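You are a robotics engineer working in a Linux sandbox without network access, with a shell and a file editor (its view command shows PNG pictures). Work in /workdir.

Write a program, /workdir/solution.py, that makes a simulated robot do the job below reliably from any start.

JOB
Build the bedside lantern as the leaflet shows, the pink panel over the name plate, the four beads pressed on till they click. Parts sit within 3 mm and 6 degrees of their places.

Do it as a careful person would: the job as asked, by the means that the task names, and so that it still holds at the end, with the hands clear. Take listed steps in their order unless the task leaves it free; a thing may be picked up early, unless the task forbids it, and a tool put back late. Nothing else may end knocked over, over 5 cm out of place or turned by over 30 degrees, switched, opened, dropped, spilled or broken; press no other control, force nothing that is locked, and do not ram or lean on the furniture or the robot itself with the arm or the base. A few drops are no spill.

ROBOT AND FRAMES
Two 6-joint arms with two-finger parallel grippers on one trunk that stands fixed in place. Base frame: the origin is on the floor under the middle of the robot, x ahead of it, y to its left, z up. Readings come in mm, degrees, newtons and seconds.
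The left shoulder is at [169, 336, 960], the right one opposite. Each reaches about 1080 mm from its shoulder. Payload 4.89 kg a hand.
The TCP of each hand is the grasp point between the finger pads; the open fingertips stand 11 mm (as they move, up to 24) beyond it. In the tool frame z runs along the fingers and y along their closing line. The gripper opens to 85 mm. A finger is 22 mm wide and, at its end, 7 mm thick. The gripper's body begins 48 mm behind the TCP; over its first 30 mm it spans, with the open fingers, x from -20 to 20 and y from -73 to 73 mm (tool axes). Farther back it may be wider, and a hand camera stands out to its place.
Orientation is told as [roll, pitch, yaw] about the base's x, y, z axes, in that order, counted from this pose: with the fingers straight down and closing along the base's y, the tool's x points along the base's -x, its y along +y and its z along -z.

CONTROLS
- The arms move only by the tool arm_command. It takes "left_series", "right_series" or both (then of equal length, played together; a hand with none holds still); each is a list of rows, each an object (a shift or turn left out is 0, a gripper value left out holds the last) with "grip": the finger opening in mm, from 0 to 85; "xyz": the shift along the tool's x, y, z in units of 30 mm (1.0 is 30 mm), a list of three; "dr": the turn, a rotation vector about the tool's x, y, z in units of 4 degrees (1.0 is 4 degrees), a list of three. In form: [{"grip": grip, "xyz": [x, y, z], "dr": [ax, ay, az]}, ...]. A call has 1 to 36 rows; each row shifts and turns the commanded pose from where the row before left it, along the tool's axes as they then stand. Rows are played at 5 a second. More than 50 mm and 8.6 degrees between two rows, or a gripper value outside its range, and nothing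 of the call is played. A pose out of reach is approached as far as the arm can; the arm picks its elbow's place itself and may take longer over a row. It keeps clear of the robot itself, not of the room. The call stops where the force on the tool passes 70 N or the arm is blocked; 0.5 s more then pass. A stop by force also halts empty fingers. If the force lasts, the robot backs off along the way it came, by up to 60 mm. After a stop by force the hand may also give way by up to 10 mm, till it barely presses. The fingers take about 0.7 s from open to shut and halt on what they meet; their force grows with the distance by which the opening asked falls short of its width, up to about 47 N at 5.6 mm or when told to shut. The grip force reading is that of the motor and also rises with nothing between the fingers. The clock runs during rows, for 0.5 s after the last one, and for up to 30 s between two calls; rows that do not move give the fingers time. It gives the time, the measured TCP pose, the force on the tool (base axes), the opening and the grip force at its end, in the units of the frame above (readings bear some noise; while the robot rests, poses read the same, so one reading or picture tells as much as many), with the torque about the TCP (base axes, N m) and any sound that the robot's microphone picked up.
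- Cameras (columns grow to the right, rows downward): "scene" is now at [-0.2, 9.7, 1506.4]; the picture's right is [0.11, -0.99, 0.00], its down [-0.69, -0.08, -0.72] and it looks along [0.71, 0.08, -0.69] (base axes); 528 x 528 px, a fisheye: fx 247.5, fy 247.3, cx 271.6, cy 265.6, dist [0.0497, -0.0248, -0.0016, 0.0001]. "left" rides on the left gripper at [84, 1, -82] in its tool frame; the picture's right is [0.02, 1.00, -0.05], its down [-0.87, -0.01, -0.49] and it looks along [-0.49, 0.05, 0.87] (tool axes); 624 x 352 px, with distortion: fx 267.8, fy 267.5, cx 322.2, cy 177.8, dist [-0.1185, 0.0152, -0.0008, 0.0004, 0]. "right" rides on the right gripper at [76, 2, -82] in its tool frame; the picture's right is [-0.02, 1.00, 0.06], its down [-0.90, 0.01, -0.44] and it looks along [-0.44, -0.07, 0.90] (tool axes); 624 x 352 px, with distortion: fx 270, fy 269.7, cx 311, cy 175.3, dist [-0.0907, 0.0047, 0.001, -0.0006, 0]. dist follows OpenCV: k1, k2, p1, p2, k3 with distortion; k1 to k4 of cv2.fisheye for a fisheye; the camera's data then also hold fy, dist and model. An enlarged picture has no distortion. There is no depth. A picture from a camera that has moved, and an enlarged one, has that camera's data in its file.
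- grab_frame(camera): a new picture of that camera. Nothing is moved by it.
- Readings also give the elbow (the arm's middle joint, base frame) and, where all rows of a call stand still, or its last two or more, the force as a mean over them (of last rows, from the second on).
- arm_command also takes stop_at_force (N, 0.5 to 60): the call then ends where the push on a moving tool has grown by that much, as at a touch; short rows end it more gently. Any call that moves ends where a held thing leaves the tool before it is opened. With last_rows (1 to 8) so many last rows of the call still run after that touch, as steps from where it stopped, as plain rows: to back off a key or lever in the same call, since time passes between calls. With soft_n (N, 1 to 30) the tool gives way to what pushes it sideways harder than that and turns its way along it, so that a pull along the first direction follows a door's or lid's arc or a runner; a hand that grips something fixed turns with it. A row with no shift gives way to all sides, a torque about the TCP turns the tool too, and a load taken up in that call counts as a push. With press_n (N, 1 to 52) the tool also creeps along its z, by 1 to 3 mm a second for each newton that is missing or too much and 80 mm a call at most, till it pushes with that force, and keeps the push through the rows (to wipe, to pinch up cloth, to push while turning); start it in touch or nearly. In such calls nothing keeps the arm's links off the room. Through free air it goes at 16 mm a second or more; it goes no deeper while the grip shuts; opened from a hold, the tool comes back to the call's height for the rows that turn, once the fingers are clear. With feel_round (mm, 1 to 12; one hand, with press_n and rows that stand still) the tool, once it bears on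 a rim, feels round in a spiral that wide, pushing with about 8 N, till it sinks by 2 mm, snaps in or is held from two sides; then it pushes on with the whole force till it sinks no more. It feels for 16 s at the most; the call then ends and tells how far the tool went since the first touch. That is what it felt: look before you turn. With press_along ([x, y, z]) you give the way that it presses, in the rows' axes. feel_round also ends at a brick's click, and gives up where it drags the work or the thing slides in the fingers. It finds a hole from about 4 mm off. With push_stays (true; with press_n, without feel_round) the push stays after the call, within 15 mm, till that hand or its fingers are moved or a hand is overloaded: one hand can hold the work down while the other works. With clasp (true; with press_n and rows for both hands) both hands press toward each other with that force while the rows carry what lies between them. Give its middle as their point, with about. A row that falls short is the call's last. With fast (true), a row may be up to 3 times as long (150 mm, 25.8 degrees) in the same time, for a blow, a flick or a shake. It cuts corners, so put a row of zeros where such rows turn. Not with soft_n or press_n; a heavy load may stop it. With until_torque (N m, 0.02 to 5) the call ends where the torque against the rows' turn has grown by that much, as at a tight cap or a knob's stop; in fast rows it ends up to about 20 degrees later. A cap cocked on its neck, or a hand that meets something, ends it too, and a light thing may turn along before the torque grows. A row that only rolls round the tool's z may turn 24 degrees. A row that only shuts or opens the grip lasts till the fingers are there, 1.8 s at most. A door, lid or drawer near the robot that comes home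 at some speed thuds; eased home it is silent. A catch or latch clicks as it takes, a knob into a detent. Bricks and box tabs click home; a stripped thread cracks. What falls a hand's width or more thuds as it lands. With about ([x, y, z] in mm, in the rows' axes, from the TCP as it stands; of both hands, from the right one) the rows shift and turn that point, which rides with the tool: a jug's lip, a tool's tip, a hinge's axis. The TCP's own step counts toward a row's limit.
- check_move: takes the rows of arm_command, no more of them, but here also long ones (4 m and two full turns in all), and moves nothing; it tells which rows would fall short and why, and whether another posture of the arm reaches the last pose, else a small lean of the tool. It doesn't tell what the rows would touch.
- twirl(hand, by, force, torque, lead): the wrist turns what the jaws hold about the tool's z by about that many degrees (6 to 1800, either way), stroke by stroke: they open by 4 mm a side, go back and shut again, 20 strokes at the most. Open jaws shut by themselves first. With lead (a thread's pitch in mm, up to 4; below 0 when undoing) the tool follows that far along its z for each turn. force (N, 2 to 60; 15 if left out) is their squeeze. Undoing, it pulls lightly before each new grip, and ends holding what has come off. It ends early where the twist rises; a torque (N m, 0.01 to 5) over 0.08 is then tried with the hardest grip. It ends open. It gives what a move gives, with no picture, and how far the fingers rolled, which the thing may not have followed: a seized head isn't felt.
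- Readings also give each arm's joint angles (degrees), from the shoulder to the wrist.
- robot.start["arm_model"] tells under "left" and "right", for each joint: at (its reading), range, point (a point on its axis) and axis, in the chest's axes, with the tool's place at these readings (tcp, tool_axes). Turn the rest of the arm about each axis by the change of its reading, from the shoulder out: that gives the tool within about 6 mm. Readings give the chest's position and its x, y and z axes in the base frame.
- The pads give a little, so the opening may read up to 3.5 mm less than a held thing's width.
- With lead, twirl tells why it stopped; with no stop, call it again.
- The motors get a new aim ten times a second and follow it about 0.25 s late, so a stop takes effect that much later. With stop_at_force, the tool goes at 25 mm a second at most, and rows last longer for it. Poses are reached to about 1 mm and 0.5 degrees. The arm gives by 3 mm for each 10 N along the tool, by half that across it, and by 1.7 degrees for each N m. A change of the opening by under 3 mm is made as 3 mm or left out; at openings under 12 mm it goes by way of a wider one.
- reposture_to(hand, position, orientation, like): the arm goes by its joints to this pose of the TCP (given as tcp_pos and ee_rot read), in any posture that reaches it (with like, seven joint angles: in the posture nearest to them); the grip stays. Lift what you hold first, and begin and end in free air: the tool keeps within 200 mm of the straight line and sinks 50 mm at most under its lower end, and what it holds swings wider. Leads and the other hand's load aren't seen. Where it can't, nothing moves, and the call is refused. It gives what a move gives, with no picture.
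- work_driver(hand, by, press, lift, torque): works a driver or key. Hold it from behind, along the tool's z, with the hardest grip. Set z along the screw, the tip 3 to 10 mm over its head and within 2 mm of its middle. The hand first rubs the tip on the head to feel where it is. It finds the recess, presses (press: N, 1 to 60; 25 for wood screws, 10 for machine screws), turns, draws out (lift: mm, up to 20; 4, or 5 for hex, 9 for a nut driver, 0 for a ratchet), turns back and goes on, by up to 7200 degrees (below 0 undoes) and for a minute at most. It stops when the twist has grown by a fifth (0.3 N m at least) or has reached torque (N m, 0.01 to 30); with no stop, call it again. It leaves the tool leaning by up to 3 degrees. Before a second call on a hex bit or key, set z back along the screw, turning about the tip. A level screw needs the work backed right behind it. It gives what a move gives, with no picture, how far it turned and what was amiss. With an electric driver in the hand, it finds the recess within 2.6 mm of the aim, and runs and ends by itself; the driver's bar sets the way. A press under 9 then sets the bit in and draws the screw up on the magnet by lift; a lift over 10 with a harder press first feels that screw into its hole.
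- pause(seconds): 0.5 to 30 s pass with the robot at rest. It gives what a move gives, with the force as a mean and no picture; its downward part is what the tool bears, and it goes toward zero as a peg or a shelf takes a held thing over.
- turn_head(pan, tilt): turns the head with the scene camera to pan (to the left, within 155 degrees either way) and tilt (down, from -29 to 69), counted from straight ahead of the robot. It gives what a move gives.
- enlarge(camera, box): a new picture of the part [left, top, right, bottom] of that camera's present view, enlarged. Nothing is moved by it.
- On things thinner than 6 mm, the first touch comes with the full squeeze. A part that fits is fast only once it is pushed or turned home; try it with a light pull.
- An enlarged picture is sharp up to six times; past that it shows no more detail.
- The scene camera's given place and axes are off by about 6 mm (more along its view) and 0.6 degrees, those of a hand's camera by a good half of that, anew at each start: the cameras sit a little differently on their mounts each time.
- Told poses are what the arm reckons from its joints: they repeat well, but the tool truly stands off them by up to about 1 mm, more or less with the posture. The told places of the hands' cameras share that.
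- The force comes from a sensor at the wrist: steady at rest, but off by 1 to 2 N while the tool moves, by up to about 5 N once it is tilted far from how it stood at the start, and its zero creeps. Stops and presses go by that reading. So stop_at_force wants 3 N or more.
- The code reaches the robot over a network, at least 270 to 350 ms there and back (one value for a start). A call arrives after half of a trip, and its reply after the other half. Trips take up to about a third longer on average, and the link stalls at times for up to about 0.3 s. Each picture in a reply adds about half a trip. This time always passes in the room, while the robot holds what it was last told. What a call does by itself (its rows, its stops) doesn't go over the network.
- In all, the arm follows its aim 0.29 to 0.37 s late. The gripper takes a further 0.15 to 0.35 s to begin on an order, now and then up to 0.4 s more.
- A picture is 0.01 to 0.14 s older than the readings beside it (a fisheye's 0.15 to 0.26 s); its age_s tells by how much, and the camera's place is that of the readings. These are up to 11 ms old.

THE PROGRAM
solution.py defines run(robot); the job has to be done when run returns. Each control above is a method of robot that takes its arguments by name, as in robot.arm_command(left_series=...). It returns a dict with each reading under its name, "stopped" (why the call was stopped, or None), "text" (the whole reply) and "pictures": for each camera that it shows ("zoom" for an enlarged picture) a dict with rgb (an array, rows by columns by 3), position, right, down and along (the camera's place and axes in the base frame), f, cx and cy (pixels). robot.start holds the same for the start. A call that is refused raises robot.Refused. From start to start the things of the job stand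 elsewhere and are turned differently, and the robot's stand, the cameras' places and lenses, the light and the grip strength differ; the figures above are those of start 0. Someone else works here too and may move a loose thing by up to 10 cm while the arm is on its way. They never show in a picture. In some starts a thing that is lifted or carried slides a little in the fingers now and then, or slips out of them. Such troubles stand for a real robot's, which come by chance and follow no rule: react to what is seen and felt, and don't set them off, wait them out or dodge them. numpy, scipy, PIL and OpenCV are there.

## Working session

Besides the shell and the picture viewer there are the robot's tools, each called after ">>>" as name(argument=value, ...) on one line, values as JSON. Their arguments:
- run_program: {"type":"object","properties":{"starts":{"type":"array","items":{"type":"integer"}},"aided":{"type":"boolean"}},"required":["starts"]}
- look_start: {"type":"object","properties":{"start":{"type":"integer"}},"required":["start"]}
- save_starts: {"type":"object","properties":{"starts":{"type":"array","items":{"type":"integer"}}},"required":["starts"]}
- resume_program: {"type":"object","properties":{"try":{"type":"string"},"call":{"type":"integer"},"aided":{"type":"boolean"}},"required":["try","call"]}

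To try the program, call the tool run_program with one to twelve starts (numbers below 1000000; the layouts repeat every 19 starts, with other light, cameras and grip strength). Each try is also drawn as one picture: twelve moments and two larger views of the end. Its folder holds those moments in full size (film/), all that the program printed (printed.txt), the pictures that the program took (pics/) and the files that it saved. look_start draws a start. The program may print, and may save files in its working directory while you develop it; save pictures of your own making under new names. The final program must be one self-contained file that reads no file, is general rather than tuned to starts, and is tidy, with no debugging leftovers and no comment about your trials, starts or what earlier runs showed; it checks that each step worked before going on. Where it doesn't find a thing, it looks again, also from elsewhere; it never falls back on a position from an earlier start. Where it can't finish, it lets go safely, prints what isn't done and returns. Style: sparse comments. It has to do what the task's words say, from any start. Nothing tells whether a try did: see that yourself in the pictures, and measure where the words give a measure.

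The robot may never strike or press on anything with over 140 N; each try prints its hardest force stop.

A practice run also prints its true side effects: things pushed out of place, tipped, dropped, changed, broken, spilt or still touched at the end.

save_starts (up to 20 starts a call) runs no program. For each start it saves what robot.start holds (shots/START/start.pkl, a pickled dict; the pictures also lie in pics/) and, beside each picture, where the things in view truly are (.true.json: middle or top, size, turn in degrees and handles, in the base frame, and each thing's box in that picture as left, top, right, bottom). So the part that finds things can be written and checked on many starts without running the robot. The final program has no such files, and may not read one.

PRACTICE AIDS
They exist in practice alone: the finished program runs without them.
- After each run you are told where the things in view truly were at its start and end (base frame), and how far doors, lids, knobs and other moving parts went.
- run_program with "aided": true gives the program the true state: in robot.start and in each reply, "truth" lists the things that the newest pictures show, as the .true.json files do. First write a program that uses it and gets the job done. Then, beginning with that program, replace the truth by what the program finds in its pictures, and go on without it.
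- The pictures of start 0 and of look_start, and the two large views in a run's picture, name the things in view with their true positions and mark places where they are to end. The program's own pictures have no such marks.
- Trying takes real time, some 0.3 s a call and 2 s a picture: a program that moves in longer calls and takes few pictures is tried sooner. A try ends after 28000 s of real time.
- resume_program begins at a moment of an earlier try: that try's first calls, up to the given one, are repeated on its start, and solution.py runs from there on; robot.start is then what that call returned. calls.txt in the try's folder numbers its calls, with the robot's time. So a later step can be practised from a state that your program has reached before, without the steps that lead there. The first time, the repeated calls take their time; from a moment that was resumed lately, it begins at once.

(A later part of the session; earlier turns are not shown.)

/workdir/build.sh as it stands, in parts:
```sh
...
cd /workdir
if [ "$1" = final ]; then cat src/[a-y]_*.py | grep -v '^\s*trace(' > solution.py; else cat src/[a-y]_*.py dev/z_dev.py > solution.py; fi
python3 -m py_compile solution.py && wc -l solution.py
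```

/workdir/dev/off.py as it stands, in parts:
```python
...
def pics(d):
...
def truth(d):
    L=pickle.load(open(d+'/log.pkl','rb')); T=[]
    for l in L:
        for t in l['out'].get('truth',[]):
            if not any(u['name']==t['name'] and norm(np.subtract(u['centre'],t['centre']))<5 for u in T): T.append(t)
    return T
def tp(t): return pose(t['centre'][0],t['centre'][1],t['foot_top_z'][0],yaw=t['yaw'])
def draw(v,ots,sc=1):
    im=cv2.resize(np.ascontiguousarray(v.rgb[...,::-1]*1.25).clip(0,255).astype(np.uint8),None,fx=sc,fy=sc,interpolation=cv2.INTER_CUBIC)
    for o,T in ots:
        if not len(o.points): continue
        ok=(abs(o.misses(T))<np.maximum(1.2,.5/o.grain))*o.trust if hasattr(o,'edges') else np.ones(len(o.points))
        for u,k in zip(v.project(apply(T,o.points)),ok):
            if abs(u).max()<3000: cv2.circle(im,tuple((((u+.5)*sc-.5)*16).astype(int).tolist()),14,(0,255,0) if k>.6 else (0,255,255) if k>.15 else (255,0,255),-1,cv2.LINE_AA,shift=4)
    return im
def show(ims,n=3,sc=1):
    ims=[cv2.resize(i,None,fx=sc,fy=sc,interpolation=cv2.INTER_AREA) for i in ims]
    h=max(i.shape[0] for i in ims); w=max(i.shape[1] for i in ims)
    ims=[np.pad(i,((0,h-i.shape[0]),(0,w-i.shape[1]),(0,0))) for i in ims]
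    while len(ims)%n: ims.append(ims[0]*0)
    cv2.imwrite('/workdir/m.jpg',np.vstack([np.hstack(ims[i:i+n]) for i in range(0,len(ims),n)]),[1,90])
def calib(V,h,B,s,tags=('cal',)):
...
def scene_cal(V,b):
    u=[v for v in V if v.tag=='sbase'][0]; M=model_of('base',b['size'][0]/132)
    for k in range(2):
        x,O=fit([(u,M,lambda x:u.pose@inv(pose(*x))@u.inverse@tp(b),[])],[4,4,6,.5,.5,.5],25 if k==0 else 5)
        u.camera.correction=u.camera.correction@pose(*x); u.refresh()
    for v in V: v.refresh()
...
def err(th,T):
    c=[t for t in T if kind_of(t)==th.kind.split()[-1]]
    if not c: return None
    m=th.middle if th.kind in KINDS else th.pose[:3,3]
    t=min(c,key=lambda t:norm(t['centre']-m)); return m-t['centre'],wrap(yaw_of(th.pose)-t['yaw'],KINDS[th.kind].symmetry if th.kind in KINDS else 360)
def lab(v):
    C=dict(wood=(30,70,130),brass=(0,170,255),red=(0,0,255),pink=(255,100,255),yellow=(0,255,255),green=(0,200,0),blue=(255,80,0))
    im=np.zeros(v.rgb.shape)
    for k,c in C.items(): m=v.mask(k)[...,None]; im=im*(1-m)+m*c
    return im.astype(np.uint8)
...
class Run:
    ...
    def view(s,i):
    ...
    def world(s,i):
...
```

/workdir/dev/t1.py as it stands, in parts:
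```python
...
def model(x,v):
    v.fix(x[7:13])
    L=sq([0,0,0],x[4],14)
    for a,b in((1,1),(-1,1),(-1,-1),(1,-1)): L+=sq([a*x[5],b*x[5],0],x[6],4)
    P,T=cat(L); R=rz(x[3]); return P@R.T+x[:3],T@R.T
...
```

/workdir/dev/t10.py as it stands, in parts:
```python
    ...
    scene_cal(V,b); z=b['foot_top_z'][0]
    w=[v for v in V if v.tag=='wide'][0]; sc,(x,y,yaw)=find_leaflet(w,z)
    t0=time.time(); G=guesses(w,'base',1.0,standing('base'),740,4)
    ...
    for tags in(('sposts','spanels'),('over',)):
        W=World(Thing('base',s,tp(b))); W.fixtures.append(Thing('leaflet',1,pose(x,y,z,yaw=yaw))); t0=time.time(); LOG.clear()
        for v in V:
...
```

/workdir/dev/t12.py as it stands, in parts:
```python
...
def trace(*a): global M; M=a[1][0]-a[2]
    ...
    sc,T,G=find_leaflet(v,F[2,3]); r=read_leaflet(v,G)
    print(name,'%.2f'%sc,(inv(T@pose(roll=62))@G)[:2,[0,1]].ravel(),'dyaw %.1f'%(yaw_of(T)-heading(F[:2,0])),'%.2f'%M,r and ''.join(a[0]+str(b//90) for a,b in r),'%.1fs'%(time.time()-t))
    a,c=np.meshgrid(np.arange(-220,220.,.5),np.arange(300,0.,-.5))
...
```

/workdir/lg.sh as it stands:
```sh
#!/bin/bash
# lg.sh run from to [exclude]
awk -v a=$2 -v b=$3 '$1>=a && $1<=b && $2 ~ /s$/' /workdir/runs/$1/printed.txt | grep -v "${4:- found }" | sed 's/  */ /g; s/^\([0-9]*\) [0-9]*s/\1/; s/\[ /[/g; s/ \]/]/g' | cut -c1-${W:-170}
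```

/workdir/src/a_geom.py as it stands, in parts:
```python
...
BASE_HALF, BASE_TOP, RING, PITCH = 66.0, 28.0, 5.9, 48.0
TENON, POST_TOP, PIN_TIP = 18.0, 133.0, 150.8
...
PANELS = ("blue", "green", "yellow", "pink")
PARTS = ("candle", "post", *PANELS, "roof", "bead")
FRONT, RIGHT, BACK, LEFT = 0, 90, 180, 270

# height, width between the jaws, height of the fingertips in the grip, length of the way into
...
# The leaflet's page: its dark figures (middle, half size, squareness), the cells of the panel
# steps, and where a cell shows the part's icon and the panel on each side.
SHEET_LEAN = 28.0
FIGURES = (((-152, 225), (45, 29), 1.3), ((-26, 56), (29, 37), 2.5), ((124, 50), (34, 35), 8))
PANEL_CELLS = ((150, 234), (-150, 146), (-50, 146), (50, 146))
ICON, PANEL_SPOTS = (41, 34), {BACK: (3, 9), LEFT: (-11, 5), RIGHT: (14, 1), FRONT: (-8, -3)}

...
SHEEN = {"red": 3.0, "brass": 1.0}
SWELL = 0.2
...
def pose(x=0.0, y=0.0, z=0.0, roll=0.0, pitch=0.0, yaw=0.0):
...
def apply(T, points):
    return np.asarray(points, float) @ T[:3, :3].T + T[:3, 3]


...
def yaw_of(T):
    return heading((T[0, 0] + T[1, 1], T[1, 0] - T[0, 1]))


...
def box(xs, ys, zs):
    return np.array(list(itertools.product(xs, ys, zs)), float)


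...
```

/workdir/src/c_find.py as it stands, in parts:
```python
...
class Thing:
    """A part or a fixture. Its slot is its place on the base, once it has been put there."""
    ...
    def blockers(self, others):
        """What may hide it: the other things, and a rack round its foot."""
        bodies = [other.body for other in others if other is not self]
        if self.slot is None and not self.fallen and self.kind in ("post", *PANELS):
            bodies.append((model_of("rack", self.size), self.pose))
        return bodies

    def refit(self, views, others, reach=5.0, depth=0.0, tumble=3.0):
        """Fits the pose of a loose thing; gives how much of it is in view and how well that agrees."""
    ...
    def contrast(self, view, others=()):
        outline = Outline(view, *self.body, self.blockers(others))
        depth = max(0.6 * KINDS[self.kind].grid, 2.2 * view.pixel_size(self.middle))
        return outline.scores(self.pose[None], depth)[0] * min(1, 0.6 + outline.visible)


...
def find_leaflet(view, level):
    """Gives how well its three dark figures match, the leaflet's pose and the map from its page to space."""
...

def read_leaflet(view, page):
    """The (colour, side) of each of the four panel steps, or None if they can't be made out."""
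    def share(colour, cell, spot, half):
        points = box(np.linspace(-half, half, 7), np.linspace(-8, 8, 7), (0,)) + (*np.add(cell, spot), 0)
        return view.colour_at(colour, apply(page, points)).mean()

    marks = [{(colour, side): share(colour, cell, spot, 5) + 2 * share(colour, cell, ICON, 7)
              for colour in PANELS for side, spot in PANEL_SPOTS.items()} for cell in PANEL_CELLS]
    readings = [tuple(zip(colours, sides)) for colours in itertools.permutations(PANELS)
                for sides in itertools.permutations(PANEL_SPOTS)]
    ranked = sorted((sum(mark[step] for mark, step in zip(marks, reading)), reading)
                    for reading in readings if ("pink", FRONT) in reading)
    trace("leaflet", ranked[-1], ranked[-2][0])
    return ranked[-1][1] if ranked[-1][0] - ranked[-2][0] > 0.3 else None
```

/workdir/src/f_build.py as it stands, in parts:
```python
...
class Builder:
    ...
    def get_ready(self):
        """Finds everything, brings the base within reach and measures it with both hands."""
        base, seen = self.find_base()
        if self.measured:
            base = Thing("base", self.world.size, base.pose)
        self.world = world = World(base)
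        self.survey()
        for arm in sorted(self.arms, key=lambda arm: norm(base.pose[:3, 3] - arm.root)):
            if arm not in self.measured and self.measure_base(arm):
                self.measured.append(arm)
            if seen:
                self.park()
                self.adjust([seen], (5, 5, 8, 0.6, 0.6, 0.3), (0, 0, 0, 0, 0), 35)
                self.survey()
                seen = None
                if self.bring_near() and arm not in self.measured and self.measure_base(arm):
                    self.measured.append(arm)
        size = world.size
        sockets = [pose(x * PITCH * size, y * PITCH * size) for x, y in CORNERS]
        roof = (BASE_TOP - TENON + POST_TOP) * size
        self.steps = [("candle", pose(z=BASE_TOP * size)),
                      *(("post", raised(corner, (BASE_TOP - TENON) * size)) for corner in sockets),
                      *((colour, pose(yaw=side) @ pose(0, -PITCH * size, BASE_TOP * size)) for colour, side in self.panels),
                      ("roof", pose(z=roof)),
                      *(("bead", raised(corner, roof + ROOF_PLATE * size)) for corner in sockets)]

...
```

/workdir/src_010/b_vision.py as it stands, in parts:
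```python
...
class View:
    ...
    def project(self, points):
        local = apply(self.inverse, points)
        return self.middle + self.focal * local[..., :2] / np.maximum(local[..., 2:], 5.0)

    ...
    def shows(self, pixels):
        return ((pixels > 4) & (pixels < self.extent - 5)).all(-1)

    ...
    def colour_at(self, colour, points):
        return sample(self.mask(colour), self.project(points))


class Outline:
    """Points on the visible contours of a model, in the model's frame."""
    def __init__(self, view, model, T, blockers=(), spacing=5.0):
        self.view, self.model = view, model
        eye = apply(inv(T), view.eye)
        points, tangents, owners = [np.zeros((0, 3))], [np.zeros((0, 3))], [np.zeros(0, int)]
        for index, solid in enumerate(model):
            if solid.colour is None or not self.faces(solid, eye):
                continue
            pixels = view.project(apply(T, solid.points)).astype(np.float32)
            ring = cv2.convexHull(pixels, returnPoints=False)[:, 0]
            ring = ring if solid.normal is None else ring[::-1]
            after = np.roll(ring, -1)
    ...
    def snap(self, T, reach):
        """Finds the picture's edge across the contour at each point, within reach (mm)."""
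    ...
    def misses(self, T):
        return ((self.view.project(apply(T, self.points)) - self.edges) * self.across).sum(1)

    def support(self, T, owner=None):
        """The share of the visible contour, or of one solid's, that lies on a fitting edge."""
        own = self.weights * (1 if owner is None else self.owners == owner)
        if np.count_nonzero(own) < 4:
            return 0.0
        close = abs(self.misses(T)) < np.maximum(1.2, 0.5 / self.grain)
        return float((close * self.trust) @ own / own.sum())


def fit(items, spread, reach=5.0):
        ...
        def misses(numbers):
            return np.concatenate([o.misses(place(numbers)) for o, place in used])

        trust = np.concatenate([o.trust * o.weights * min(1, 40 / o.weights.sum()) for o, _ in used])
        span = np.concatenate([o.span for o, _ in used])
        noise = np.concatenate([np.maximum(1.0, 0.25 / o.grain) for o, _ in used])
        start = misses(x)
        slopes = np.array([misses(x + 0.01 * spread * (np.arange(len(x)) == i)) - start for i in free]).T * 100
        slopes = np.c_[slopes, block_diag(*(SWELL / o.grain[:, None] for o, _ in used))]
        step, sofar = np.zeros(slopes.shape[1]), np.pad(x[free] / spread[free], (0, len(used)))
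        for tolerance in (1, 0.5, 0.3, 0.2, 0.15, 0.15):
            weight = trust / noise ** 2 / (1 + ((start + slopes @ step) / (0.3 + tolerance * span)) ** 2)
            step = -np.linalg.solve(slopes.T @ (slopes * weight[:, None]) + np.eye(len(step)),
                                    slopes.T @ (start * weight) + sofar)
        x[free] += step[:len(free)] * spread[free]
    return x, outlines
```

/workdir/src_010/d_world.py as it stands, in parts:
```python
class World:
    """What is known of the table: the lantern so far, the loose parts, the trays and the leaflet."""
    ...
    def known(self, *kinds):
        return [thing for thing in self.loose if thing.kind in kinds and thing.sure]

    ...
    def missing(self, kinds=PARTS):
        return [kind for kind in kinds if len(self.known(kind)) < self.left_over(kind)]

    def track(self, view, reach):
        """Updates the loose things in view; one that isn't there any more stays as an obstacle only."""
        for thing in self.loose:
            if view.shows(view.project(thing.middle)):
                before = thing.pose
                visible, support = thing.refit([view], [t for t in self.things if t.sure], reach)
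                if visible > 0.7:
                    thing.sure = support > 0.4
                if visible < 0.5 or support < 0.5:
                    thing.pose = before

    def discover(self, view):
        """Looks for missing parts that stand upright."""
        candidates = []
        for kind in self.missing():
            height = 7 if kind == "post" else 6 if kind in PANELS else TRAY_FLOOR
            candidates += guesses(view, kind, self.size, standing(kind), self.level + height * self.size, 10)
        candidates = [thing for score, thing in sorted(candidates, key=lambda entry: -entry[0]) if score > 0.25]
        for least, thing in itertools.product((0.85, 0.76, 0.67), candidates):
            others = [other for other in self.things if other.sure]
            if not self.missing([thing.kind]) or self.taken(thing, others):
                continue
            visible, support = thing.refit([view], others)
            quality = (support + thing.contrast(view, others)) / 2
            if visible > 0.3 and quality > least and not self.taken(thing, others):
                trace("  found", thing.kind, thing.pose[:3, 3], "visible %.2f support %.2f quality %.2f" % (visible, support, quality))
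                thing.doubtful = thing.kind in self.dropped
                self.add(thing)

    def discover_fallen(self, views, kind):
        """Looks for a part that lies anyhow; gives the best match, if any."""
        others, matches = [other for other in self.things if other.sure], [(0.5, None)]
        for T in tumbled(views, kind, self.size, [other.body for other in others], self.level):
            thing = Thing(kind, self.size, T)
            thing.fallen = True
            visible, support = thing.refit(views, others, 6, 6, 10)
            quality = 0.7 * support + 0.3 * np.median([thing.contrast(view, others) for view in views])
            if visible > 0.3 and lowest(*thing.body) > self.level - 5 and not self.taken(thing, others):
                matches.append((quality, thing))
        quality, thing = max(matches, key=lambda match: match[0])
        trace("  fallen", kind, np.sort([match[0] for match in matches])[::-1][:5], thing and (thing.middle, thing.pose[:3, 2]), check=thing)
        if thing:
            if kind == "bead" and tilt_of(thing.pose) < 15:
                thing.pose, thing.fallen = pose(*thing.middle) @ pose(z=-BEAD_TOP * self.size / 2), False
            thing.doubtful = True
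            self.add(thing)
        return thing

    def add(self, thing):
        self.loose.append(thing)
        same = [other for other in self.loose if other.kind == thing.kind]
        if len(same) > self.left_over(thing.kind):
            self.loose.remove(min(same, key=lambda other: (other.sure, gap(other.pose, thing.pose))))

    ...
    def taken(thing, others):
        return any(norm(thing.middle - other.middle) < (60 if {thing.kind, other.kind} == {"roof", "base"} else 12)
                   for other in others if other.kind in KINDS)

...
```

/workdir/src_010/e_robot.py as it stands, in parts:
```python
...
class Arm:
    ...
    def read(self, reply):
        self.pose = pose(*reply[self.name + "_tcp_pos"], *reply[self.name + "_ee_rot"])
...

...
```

View /workdir/m.jpg

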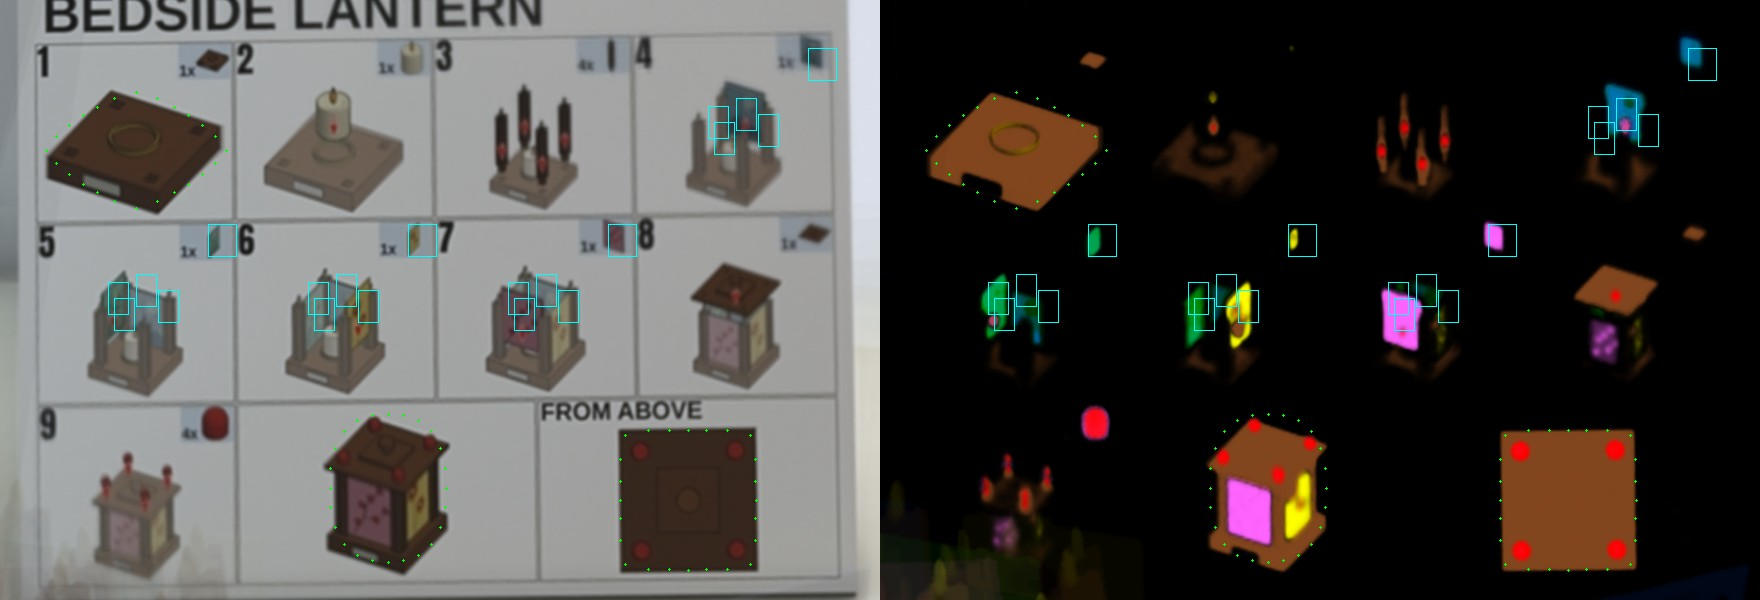

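```bash
cd /workdir && python3 - <<'EOF'
p='src/a_geom.py'; s=open(p).read()
s=s.replace("FIGURES = (((-152, 225), (45, 29), 1.3), ((-26, 56), (29, 37), 2.5), ((124, 50), (34, 35), 8))","FIGURES = (((-152, 221), (45, 28), 1.3), ((-27, 55), (29, 37), 2.5), ((123, 47), (34, 34), 8))")
s=s.replace("PANEL_CELLS = ((150, 234), (-150, 146), (-50, 146), (50, 146))","PANEL_CELLS = ((147, 229), (-152, 140), (-52, 140), (48, 140))")
s=s.replace("(41, 34), {BACK: (3, 9), LEFT: (-11, 5), RIGHT: (14, 1), FRONT: (-8, -3)}","(38, 36), {BACK: (5, 11), LEFT: (-11, 9), RIGHT: (12, 2), FRONT: (-7, -5)}")
open(p,'w').write(s)
EOF
python3 dev/t12.py | awk '{print $1,$2,$(NF-2),$(NF-1)}' | paste - - - ; python3 dev/t12.py | head -3;  ./lg.sh 010_start3 100 330 'xxxx' | grep -v 'lantern\|held\|aimed' | head -70
```

```text
008_start1:8 0.92 0.53 g2b3y1p0	008_start1:32 0.89 0.54 g2b3y1p0	008_start12:8 0.89 0.54 b2g3y1p0
008_start12:33 0.90 0.56 b2g3y1p0	008_start13:8 0.90 0.64 g2b3y1p0	008_start13:33 0.91 0.52 g2b3y1p0
008_start14:8 0.91 0.57 b2g3y1p0	008_start14:32 0.92 0.60 b2g3y1p0	008_start16:9 0.92 0.31 b2g3y1p0
008_start16:34 0.92 0.28 None	008_start6:8 0.89 0.63 b2g3y1p0	008_start6:33 0.89 0.63 b2g3y1p0
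010_start3:8 0.89 0.60 g2b3y1p0	010_start3:32 0.90 0.55 g2b3y1p0	010_start7:11 0.91 0.61 b2g3y1p0
010_start7:35 0.90 0.60 b2g3y1p0	010_start7:42 0.90 0.61 b2g3y1p0	010_start7:49 0.89 0.64 b2g3y1p0
010_start7:56 0.90 0.63 b2g3y1p0	010_start8:8 0.88 0.67 b2g3y1p0	010_start8:33 0.88 0.67 b2g3y1p0
010_start8:60 0.89 0.66 b2g3y1p0	010_start8:85 0.88 0.58 b2g3y1p0	006_start20 0.92 0.65 g2b3y1p0
006_start21 0.85 0.82 b2g3y1p0	006_start22 0.90 0.61 g2b3y1p0	006_start23 0.91 0.55 g2b3y1p0
006_start24 0.93 0.71 b2g3y1p0	006_start25 0.85 0.82 b2g3y1p0	006_start27 0.33 0.56 b2g3y1p0
006_start28 0.91 0.57 g2b3y1p0	006_start38 0.85 0.73 b2g3y1p0	006_start45 0.90 0.65 b2g3y1p0
008_start1:8 0.92 [1.01 0.   0.   1.  ] dyaw 2.6 0.53 g2b3y1p0 0.2s
008_start1:32 0.89 [1.01 0.01 0.   1.  ] dyaw 2.6 0.54 g2b3y1p0 0.1s
008_start12:8 0.89 [ 1.01  0.   -0.    1.  ] dyaw -2.2 0.54 b2g3y1p0 0.2s
109 inserted short 0.6 [-0.1 0.3 1.1]
113 placed [0. 0. 0.] tilt 0.1 | err [0.43 -0.62 0.92] tilt 0
113 fetch post left cost 6 [605.09 375.67 748.03] yaw 90 lean 1/0
117 seen [606.55 372.34 748.35] [0.09 -0.09 0.] 0.95 | err [0.43 -0.54 1.29] tilt 0
128 inserted short 0.2 [0.4 0.6 1.4]
132 placed [-0. -0. 0.] tilt 0.2 | err [0.93 -0.72 0.77] tilt 0
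132 fetch post left cost 4 [603.16 318.68 748.02] yaw -4 lean 1/0
136 seen [602.3 317.48 747.88] [-0.46 0.04 0.] 0.98 | err [0.94 -0.62 0.81] tilt 0
148 inserted short 0.2 [-0.5 1.1 0.9]
152 placed [-0. 0. 0.] tilt 0.1 | err [1.56 -0.06 0.76] tilt 0
155 found blue [776.3 -40.81 746.54] visible 0.38 support 0.72 quality 0.70
157 found green [741.97 -128.56 746.59] visible 0.66 support 0.95 quality 0.97
157 fetch green right cost 21 [741.97 -128.56 746.59] yaw 102 lean 2/0
161 seen [742.11 -127.08 747.99] [-2.11 0.04 -0.] 0.90 | err [-0.05 0.5 1.78] tilt 3
172 inserted short 1.7 [-0.8 1.4 1.]
176 placed [0. -0.14 0.] tilt 0.3 | err [0.26 1.1 0.65] tilt 0
176 fetch blue right cost 20 [776.3 -40.81 746.54] yaw 23 lean 0/0
180 seen [776.49 -41.41 746.55] [-0.43 0. -0.] 0.05 | err [61.32 -23. 0.37] tilt 3
180 SETBACK blue it isn't where it was seen
182 found blue [780.47 -29.01 746.54] visible 0.34 support 0.73 quality 0.70
182 fetch blue right cost 21 [780.47 -29.01 746.54] yaw 36 lean 0/0
186 seen [780.47 -29.01 746.54] [-0.14 -0. -0.] 0.00 | err [65.39 -10.89 0.37] tilt 3
186 SETBACK blue it isn't where it was seen
188 found blue [776.14 -40.4 746.54] visible 0.38 support 0.71 quality 0.70
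188 fetch blue right cost 20 [776.14 -40.4 746.54] yaw 23 lean 0/0
192 seen [776.25 -40.68 746.54] [-0.39 0. 0.] 0.05 | err [61.09 -22.3 0.37] tilt 3
192 SETBACK blue it isn't where it was seen
194 found blue [775.42 -38.46 746.54] visible 0.37 support 0.70 quality 0.68
194 fetch blue right cost 20 [775.42 -38.46 746.54] yaw 26 lean 0/0
198 seen [775.19 -38. 746.54] [0.32 0. -0.] 0.04 | err [60.34 -20.3 0.37] tilt 3
198 SETBACK blue it isn't where it was seen
200 found blue [775.48 -38.64 746.54] visible 0.38 support 0.72 quality 0.69
200 fetch blue right cost 20 [775.48 -38.64 746.54] yaw 26 lean 0/0
204 seen [775.77 -39.48 746.56] [-1.33 -0. 0.] 0.04 | err [60.18 -20.23 0.37] tilt 3
204 SETBACK blue it isn't where it was seen
206 END ['blue', 'yellow', 'pink', 'roof', 'bead', 'bead', 'bead', 'bead'] []
```

```bash
cd /workdir && python3 - <<'EOF'
p='src/c_find.py'; s=open(p).read()
a=s.index('def read_leaflet')
s=s[:a]+'''def read_leaflet(view, page):
    """The (colour, side) of each of the four panel steps, or None if they can't be made out."""
    def shares(colour, spots):
        patch = box(np.linspace(-5, 5, 7), np.linspace(-8, 8, 7), (0,))
        values = np.array([[view.colour_at(colour, apply(page, patch + (*np.add(cell, spot), 0))).mean()
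                            for spot in spots] for cell in PANEL_CELLS])
        return values / (values.max() + 0.05)

    marks = {colour: shares(colour, PANEL_SPOTS) + shares(colour, [ICON]) for colour in PANELS}
    readings = [tuple(zip(colours, sides)) for colours in itertools.permutations(PANELS)
                for sides in itertools.permutations(range(4))]
    ranked = sorted((sum(marks[colour][step, side] for step, (colour, side) in enumerate(reading)), reading)
                    for reading in readings if ("pink", 0) in reading)
    trace("leaflet", ranked[-1], ranked[-2][0])
    return ranked[-1][1] if ranked[-1][0] - ranked[-2][0] > 0.3 else None
'''
open(p,'w').write(s)
p='src/a_geom.py'; s=open(p).read()
s=s.replace("{BACK: (5, 11), LEFT: (-11, 9), RIGHT: (12, 2), FRONT: (-7, -5)}","((-7, -5), (12, 2), (5, 11), (-11, 9))")
s=s.replace("FRONT, RIGHT, BACK, LEFT = 0, 90, 180, 270\n","")
s=s.replace("and the panel on each side.","and a panel at the front, right, back and left.")
open(p,'w').write(s)
p='src/f_build.py'; s=open(p).read()
s=s.replace("*((colour, pose(yaw=side) @ pose(0, -PITCH * size, BASE_TOP * size)) for colour, side in self.panels),","*((colour, pose(yaw=90 * side) @ front) for colour, side in self.panels),")
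s=s.replace("        roof = (BASE_TOP - TENON + POST_TOP) * size\n","        front, roof = pose(0, -PITCH * size, BASE_TOP * size), (BASE_TOP - TENON + POST_TOP) * size\n")
open(p,'w').write(s)
EOF
sed -i 's#str(b//90)#str(b)#' dev/t12.py; python3 dev/t12.py | awk '{print $1,$2,$(NF-2),$(NF-1)}' | paste - - - ; cp m.jpg m1.jpg
cat > dev/t13.py <<'EOF'
exec(open('/workdir/dev/off.py').read())
R=Run('010_start3'); ims=[]
for i in (33,34,155,157):
    v=R.view(i); ims+= [draw(v,[]),lab(v)]
show(ims,4,.75)
EOF
python3 dev/t13.py; ./lg.sh 010_start3 0 60 xxx | grep found
```

```text
008_start1:8 0.92 0.83 g2b3y1p0	008_start1:32 0.89 0.84 g2b3y1p0	008_start12:8 0.89 0.97 b2g3y1p0
008_start12:33 0.90 1.01 b2g3y1p0	008_start13:8 0.90 0.86 g2b3y1p0	008_start13:33 0.91 0.75 g2b3y1p0
008_start14:8 0.91 0.95 b2g3y1p0	008_start14:32 0.92 0.97 b2g3y1p0	008_start16:9 0.92 0.73 b2g3y1p0
008_start16:34 0.92 0.69 b2g3y1p0	008_start6:8 0.89 1.04 b2g3y1p0	008_start6:33 0.89 1.04 b2g3y1p0
010_start3:8 0.89 0.87 g2b3y1p0	010_start3:32 0.90 0.83 g2b3y1p0	010_start7:11 0.91 0.99 b2g3y1p0
010_start7:35 0.90 1.01 b2g3y1p0	010_start7:42 0.90 1.02 b2g3y1p0	010_start7:49 0.89 1.04 b2g3y1p0
010_start7:56 0.90 1.03 b2g3y1p0	010_start8:8 0.88 1.07 b2g3y1p0	010_start8:33 0.88 1.06 b2g3y1p0
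010_start8:60 0.89 1.06 b2g3y1p0	010_start8:85 0.88 0.98 b2g3y1p0	006_start20 0.92 0.98 g2b3y1p0
006_start21 0.85 1.19 b2g3y1p0	006_start22 0.90 0.90 g2b3y1p0	006_start23 0.91 0.87 g2b3y1p0
006_start24 0.93 1.05 b2g3y1p0	006_start25 0.85 1.19 b2g3y1p0	006_start27 0.33 1.00 b2g3y1p0
006_start28 0.91 0.90 g2b3y1p0	006_start38 0.85 1.17 b2g3y1p0	006_start45 0.90 1.06 b2g3y1p0
9 found post [612.27 311.55 747.39] visible 0.90 support 0.83 quality 0.85
9 found post [615.73 366.47 747.38] visible 0.90 support 0.91 quality 0.90
9 found candle [421.52 433.67 744.22] visible 1.00 support 0.91 quality 0.90
9 found post [618.96 421.02 747.38] visible 0.89 support 0.72 quality 0.82
9 found post [623.71 476.07 747.38] visible 0.90 support 0.85 quality 0.87
9 found bead [578.01 310.08 744.22] visible 1.00 support 0.80 quality 0.77
9 found bead [528.28 440.51 744.22] visible 1.00 support 0.85 quality 0.80
9 found bead [478.28 358.55 744.22] visible 1.00 support 0.77 quality 0.73
9 found bead [434.32 322.86 744.22] visible 1.00 support 0.77 quality 0.68
10 found yellow [671.87 -31.47 746.33] visible 0.66 support 0.94 quality 0.95
10 found roof [582.8 -116.08 744.22] visible 1.00 support 0.95 quality 0.97
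10 found pink [701.85 -141.2 746.34] visible 0.67 support 0.96 quality 0.98
33 found candle [411.21 439.55 744.83] visible 1.00 support 0.87 quality 0.88
33 found post [610.09 426.76 748.01] visible 0.90 support 0.90 quality 0.90
33 found post [614.83 482.74 748.01] visible 0.88 support 0.87 quality 0.87
33 found post [604.67 370.53 748.01] visible 0.90 support 0.88 quality 0.88
33 found post [602.12 316.04 748.01] visible 0.89 support 0.65 quality 0.77
33 found bead [518.48 446.2 744.83] visible 1.00 support 0.85 quality 0.80
33 found bead [567.83 314.61 744.83] visible 1.00 support 0.87 quality 0.80
33 found bead [467.82 363.62 744.83] visible 1.00 support 0.77 quality 0.73
33 found bead [423.49 327.49 744.83] visible 1.00 support 0.77 quality 0.68
34 found roof [570.71 -114. 744.83] visible 1.00 support 0.95 quality 0.97
34 found pink [691.45 -139.55 746.98] visible 0.67 support 0.94 quality 0.97
34 found yellow [665.29 -29.54 746.96] visible 0.67 support 0.92 quality 0.95Traceback (most recent call last):
  File "/workdir/dev/t12.py", line 17, in <module>
    for sp,h in [(s,5) for s in PANEL_SPOTS.values()]+[(ICON,7)]:
                                ^^^^^^^^^^^^^^^^^^
AttributeError: 'tuple' object has no attribute 'values'
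cp: cannot stat 'm.jpg': No such file or directory
```

View /workdir/m.jpg

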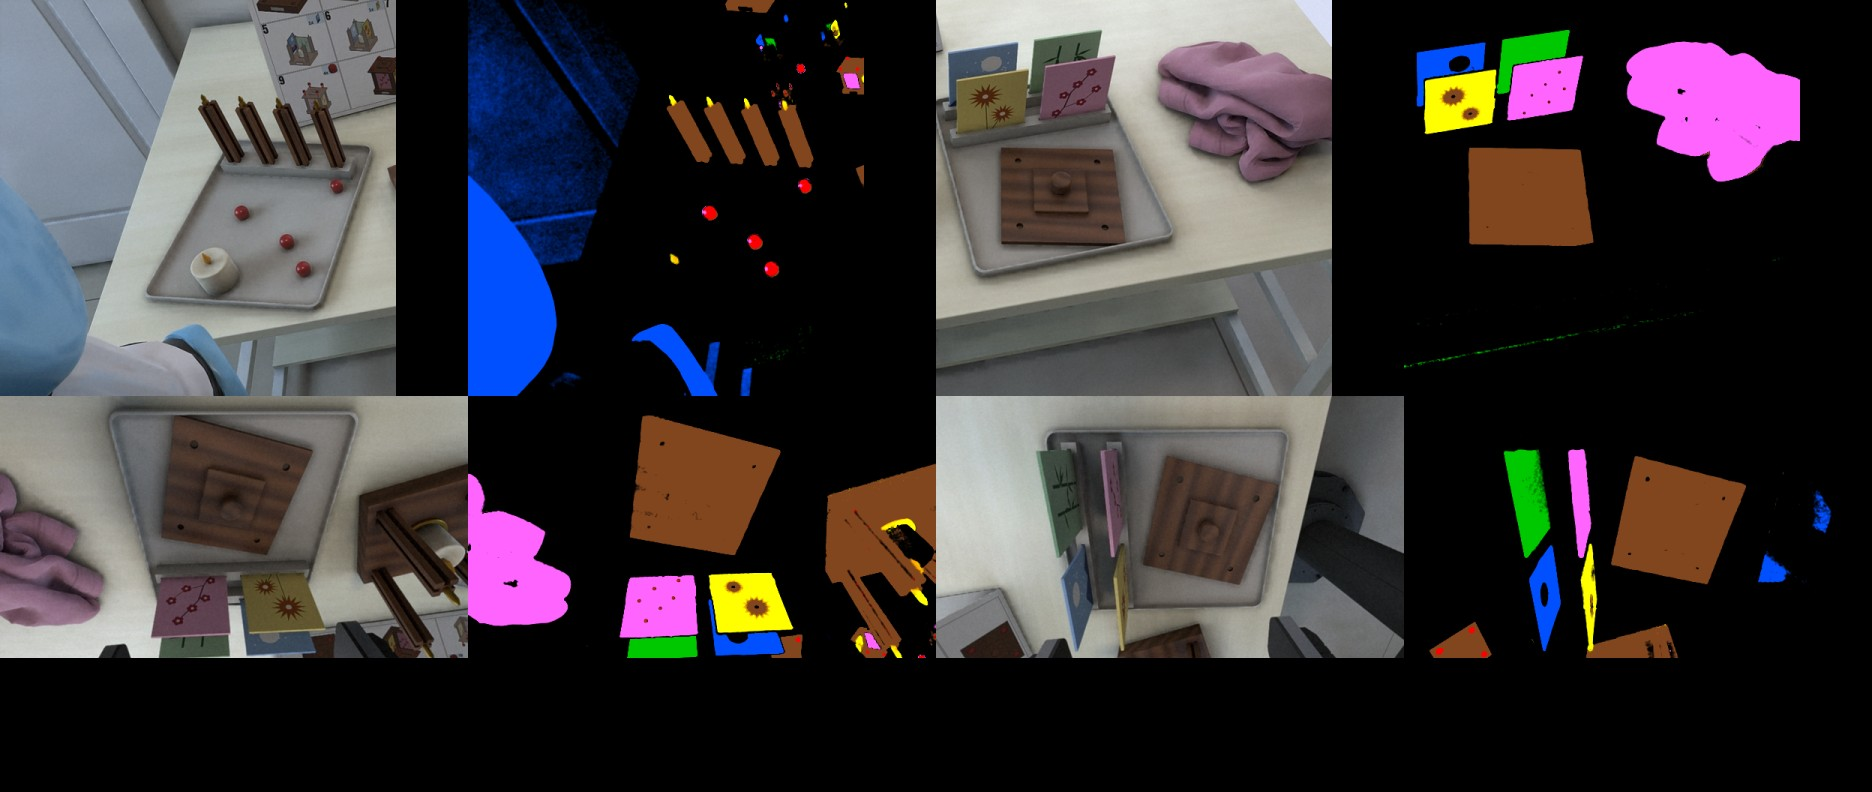

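```bash
cd /workdir && sed -i 's/PANEL_SPOTS.values()/PANEL_SPOTS/' dev/t12.py; ./lg.sh 010_start8 0 110 'found\|lantern' | head -40; ./lg.sh 010_start8 290 400 'lantern' | head -60; python3 - <<'EOF'
exec(open('/workdir/dev/off.py').read())
T=truth('runs/010_start8')
for t in T[:14]:
    if 'size' in t: print(t['name'],t['size'],t['foot_top_z'])
EOF
```

```text
6 base [738. -18. 740.] 0.96 [-2.47 -0.63 -3.28 -0.02] 0.9935344827586207 0.9722222222222222
8 leaflet (4.67579, (('blue', 180), ('green', 270), ('yellow', 90), ('pink', 0))) 3.7557008
18 adjust right [1.31 4.63 0.] [0.19 -0.07 0.18] [744.17 -17.51 740.09] 0.9394 [0.96 0.97 0.98 0.93]
20 rise -6.809125417972041
29 adjust right [-0.58 1.12 6.35] [0.11 0.12 0.43] [744.21 -17.45 733.29] 0.9384 [0.97 0.98 0.99 0.92 0.9 0.97 0.98 0.91]
29 plate [(-0.03989789, 180), (-0.037459083, 90), (0.026652679, 270), (0.65594614, 0)]
31 adjust scene [0.89 2.49 9.66] [0.1 -0.22 -0.68] [744.21 -17.45 733.29] 0.9384 [0.99]
33 leaflet (4.658059, (('blue', 180), ('green', 270), ('yellow', 90), ('pink', 0))) 3.72201
43 adjust left [-3.21 4.61 0.] [-0.05 0.39 -0.12] [744.44 -17.17 731.8] 0.9383 [0.91 0.96 0.99 0.99]
45 rise 1.4015159713911771
54 adjust left [-3.29 5.31 -1.34] [-0.04 0.44 -0.27] [744.45 -17.16 733.2] 0.9386 [0.91 0.96 0.99 0.99 0.02 0.01 0.02 0.02]
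54 SETBACK the base isn't where it was seen
58 base [696. 42. 731.8] 0.96 [-1.36 -0.4 0.9 -0.02] 0.985108702299195 0.8644918589978605
60 leaflet (4.4443865, (('blue', 180), ('green', 270), ('yellow', 90), ('pink', 0))) 3.5331948
70 adjust left [-3.22 5.92 -1.23] [0.06 0.4 -0.2] [694.75 40.75 733.21] 0.9384 [0.93 0.88 0.98 0.98]
72 rise 0.10295126488904316
81 adjust left [-2.5 5.32 -2.17] [-0.06 0.3 -0.28] [694.7 40.82 733.31] 0.9408 [0.94 0.88 0.88 0.98 0.9 0.86 0.85 0.88]
81 plate [(-0.1864366, 90), (-0.087079376, 180), (-0.018243372, 270), (0.767852, 0)]
83 adjust scene [2.56 4.72 7.92] [0.25 -0.35 -1.15] [694.7 40.82 733.31] 0.9408 [0.99]
85 leaflet (4.600803, (('blue', 180), ('green', 270), ('yellow', 90), ('pink', 0))) 3.719532
89 fetch candle left cost 8 [610.45 299.6 737.08] yaw 0 lean 0/0
93 seen [611.51 299.84 737.92] [0. 0. 0.] 0.99 | err [0.51 -0.16 1.87] tilt 0
100 held [0.32 0.13 -0.29] [-0.13 -0.93 -0.] 1.03/1.03 | err [0.43 0.84 0.88] tilt 0
103 aimed [0.18 0.15 9.6] | err [0.53 -0.56 0.24] tilt 0
105 inserted short 0.8 [0.5 -0.1 0.2]
109 placed [-0.17 -0.65 0.] tilt 0.0 | err [0.13 0.24 0.67] tilt 0
109 fetch post left cost 14 [695.32 259.32 739.9] yaw 76 lean 0/0
292 placed [0.05 -0.22 0.] tilt 0.0 | err [-0.34 0.09 0.58] tilt 0
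292 fetch bead left cost 22 [534.74 319.48 737.08] yaw 0 lean 0/0
295 SETBACK bead it isn't where it was seen
295 fetch bead left cost 59 [662.58 248.51 737.08] yaw -15 lean 0/0
299 seen [662.89 247.9 735.] [0. 0. 0.] 0.96 | err [1.89 -0.1 -1.35] tilt 0
305 held [0.03 0.57 0.9] [0.01 -0.11 0.01] 0.92/0.92 | err [1.1 -0.09 -0.93] tilt 0
307 aimed [-0.2 0.24 14.68] | err [0.85 0.76 0.16] tilt 0
309 inserted short 0.4 [0.3 0. 2.]
314 says ['heard: snap']
314 pressed 25 1 short 0.2 [0. -0.2 2.3]
316 placed [0.67 0.1 0.] tilt 0.0 | err [0.01 0.51 0.32] tilt 0
316 fetch bead left cost 67 [622.65 157.45 737.08] yaw 75 lean 0/0
318 SETBACK bead it isn't where it was seen
318 fetch bead left cost 30 [640.34 212.54 737.08] yaw -15 lean 0/0
320 SETBACK bead it isn't where it was seen
323 fetch bead left cost 22 [533.75 321.16 737.08] yaw 0 lean 0/0
325 SETBACK bead it isn't where it was seen
325 fetch bead left cost 30 [641.29 212.37 737.08] yaw -15 lean 0/0
327 SETBACK bead it isn't where it was seen
330 fetch bead left cost 22 [533.63 321.49 737.08] yaw 0 lean 0/0
332 SETBACK bead it isn't where it was seen
333 END ['bead', 'bead', 'bead'] [True]
lantern base [124.0, 124.0, 32.0] [733.0, 765.0]
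battery candle [41.0, 41.0, 62.0] [736.0, 798.0]
corner post [17.0, 17.0, 142.0] [739.0, 881.0]
corner post [17.0, 17.0, 142.0] [739.0, 881.0]
corner post [17.0, 17.0, 142.0] [739.0, 881.0]
corner post [17.0, 17.0, 142.0] [739.0, 881.0]
yellow lantern panel [81.0, 3.0, 106.0] [738.0, 845.0]
pink lantern panel [81.0, 3.0, 106.0] [738.0, 845.0]
blue lantern panel [81.0, 3.0, 106.0] [738.0, 845.0]
green lantern panel [81.0, 3.0, 106.0] [738.0, 845.0]
lantern roof [130.0, 130.0, 30.0] [736.0, 766.0]
roof bead [17.0, 17.0, 17.0] [736.0, 754.0]
roof bead [17.0, 17.0, 17.0] [736.0, 754.0]
roof bead [17.0, 17.0, 17.0] [736.0, 754.0]
```

```bash
cd /workdir && cat > dev/t13.py <<'EOF'
exec(open('/workdir/dev/off.py').read())
R=Run('010_start8'); ims=[]
for i in (295,297,318,320,325):
    v=R.view(i); W=R.world(i)
    for th in W.loose:
        if th.kind=='bead' and v.shows(v.project(th.middle)):
            r=th.refit([v],[t for t in W.things if t.sure],8); o=Outline(v,*th.body); o.snap(th.pose,1.5)
            m=o.misses(th.pose)*o.grain
            print(i,np.array(r),'grain %.2f'%o.grain.mean(),np.percentile(m,[10,30,50,70,90]),'trust %.2f'%o.trust.mean(),err(th,v.truth)[0])
            c=v.project(th.middle).astype(int)*3
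            ims.append(draw(v,[(o,th.pose)],3)[max(c[1]-120,0):c[1]+120,max(c[0]-120,0):c[0]+120])
show(ims,6)
EOF
python3 dev/t13.py
```

```text
295 [1.   0.23] grain 0.34 [0.41 0.56 0.61 0.73 0.82] trust 1.00 [0.79 0.49 0.73]
297 [1.  0.1] grain 0.39 [0.51 0.76 0.8  0.85 0.91] trust 1.00 [ 0.89 -0.83  0.73]
297 [1.   0.41] grain 0.38 [0.28 0.43 0.58 0.76 0.87] trust 1.00 [ 0.81 -0.94  0.73]
297 [1.   0.45] grain 0.40 [0.03 0.41 0.53 0.83 1.14] trust 1.00 [ 0.97 -0.28  0.73]
318 [0.74 0.57] grain 0.45 [-0.14  0.14  0.32  0.63  4.01] trust 0.80 [-0.66 -0.46  0.73]
318 [1.   0.14] grain 0.40 [0.42 0.62 0.68 0.77 0.89] trust 1.00 [0.04 0.21 0.73]
320 [1.   0.07] grain 0.40 [0.53 0.69 0.73 0.81 0.91] trust 1.00 [ 0.64 -0.42  0.73]
320 [1.   0.17] grain 0.39 [0.5  0.71 0.77 0.84 0.89] trust 1.00 [ 0.79 -0.61  0.73]
325 [1.   0.21] grain 0.34 [0.4  0.58 0.65 0.75 0.82] trust 1.00 [1.29 0.54 0.73]
```

View /workdir/m.jpg

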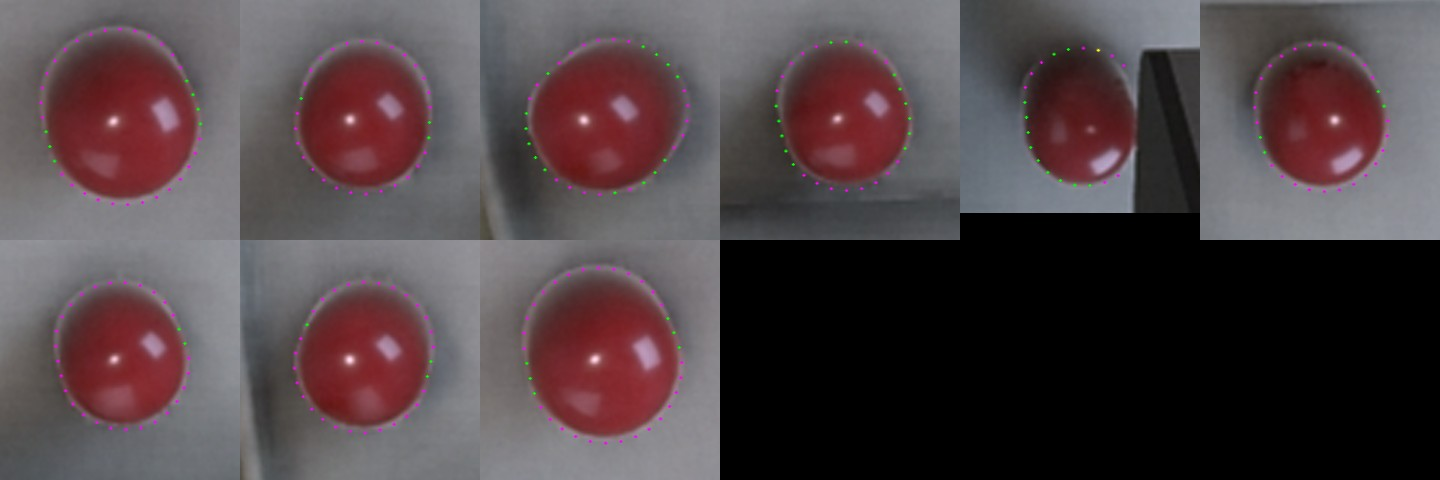

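```bash
cd /workdir && python3 - <<'EOF'
p='src/b_vision.py'; s=open(p).read()
s=s.replace('''        self.view, self.model = view, model
        eye = apply''','''        self.view, self.model, self.swell = view, model, 0.0
        eye = apply''')
s=s.replace("close = abs(self.misses(T)) < np.maximum(1.2, 0.5 / self.grain)","close = abs(self.misses(T) + self.swell) < np.maximum(1.2, 0.5 / self.grain)")
s=s.replace('''        slopes = np.c_[slopes, block_diag(*(SWELL / o.grain[:, None] for o, _ in used))]
''','''        swells = [(SWELL + SHEEN.get(o.model[-1].colour, 0) / 10) / o.grain for o, _ in used]
        slopes = np.c_[slopes, block_diag(*swells).T]
''')
s=s.replace('''        x[free] += step[:len(free)] * spread[free]
''','''        x[free] += step[:len(free)] * spread[free]
        for (outline, _), swell, amount in zip(used, swells, step[len(free):]):
            outline.swell = swell * np.clip(amount, -2, 2)
''')
open(p,'w').write(s)
p='src/d_world.py'; s=open(p).read()
s=s.replace("if visible > 0.7:","if visible > 0.55:")
old=s[s.index("        candidates = [thing for score, thing in sorted(candidates"):s.index("    def discover_fallen")]
new='''        candidates = [thing for score, thing in sorted(candidates, key=lambda entry: -entry[0]) if score > 0.25]
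        for least in (0.85, 0.76, 0.67):
            for thing in candidates + self.behind_panels(view):
                others = [other for other in self.things if other.sure]
                if not self.missing([thing.kind]) or self.taken(thing, others):
                    continue
                visible, support = thing.refit([view], others)
                quality = (support + thing.contrast(view, others)) / 2 - 0.12 * (thing.kind in PANELS)
                if visible > 0.3 and quality > least and not self.taken(thing, others):
                    trace("  found", thing.kind, thing.pose[:3, 3], "visible %.2f support %.2f quality %.2f" % (visible, support, quality))
                    thing.doubtful = thing.kind in self.dropped
                    self.add(thing)

    def behind_panels(self, view):
        """Guesses for panels that stand half hidden in the other rack."""
        things = [Thing(kind, self.size, pose(*panel.pose[:3, 3], yaw=yaw_of(panel.pose)) @ pose(y=way * self.size))
                  for kind in self.missing(PANELS) for panel in self.known(*PANELS) for way in (-47, 47)]
        return [thing for thing in things if thing.contrast(view, self.known(*PANELS)) > 0.2]

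'''
s=s.replace(old,new)
open(p,'w').write(s)
p='dev/t10.py'; s=open(p).read()
s=s.replace("sc,(x,y,yaw)=find_leaflet(w,z)","sc,LT,_=find_leaflet(w,z)").replace("pose(x,y,z,yaw=yaw)","LT")
open(p,'w').write(s)
for p in('dev/off.py','dev/z_dev.py'):
    s=open(p).read().replace("abs(o.misses(T))","abs(o.misses(T)+o.swell)"); open(p,'w').write(s)
EOF
python3 dev/t13.py | cut -c1-30; time python3 dev/t10.py
```

```text
295 [1.   0.97] grain 0.34 [0.
297 [1. 1.] grain 0.39 [0.53 0
297 [1.   0.97] grain 0.38 [0.
297 [1.   0.79] grain 0.40 [0.
318 [0.74 0.71] grain 0.45 [0.
318 [1. 1.] grain 0.40 [0.41 0
320 [1. 1.] grain 0.40 [0.55 0
320 [1.   0.93] grain 0.39 [0.
325 [1.   0.97] grain 0.34 [0.
20 sposts 2.0s missing ['blue', 'green', 'bead'] bad [('panel tray', [6.0, 6.0], -6)] weak []
20 over 3.0s missing ['blue'] bad [('panel tray', [5.0, 10.0], -5)] weak [('green', '0.69')]
21 sposts 2.3s missing [] bad [] weak [('pink', '0.73')]
21 over 2.9s missing ['post'] bad [('pink', [-6.0, 6.0], 2)] weak [('post', '0.72')]
22 sposts 2.0s missing [] bad [] weak [('bead', '0.69')]
22 over 3.1s missing [] bad [] weak []
23 sposts 2.4s missing [] bad [] weak [('yellow', '0.70')]
23 over 2.0s missing ['post'] bad [] weak [('post', '0.70'), ('post', '0.73')]
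24 sposts 2.2s missing [] bad [] weak []
24 over 2.5s missing [] bad [] weak [('post', '0.70'), ('post', '0.68')]
25 sposts 1.7s missing ['bead'] bad [] weak [('bead', '0.72'), ('pink', '0.72')]
25 over 3.0s missing [] bad [] weak []
27 sposts 1.5s missing [] bad [] weak []
27 over 3.0s missing [] bad [] weak []
28 sposts 2.3s missing [] bad [] weak [('bead', '0.72')]
28 over 2.8s missing [] bad [] weak [('post', '0.72')]
38 sposts 2.0s missing ['candle', 'pink', 'roof', 'bead'] bad [] weak []
38 over 1.8s missing ['bead'] bad [] weak []
45 sposts 1.6s missing ['bead'] bad [] weak []
45 over 1.6s missing [] bad [] weak [('bead', '0.74')]
real	0m55.981s
user	1m5.824s
sys	0m0.364s
```

```bash
cd /workdir && cat > dev/t14.py <<'EOF'
exec(open('/workdir/dev/off.py').read())
def trace(*a): pass
ims=[]
for n,tags in ((20,('sposts','spanels')),(20,('over',)),(21,('over',)),(23,('over',)),(38,('sposts','spanels')),(38,('over',))):
    d=f'runs/006_start{n}'; V=pics(d); T=truth(d); b=[t for t in T if t['name'].endswith('base')][0]
    scene_cal(V,b); z=b['foot_top_z'][0]
    for h in('left','right'): B,s,_,_=calib(V,h,tp(b),b['size'][0]/132)
    W=World(Thing('base',s,tp(b)))
    for v in V:
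        if v.tag in tags:
            W.discover(v); O=[]
            for th in W.loose:
                o=Outline(v,*th.body,th.blockers(W.things))
                if len(o.points): o.snap(th.pose,.6); O.append((o,th.pose))
            ims.append(draw(v,O)); ims.append(lab(v))
show(ims,4,.7)
EOF
python3 dev/t14.py
```

```text
(no output)
```

View /workdir/m.jpg

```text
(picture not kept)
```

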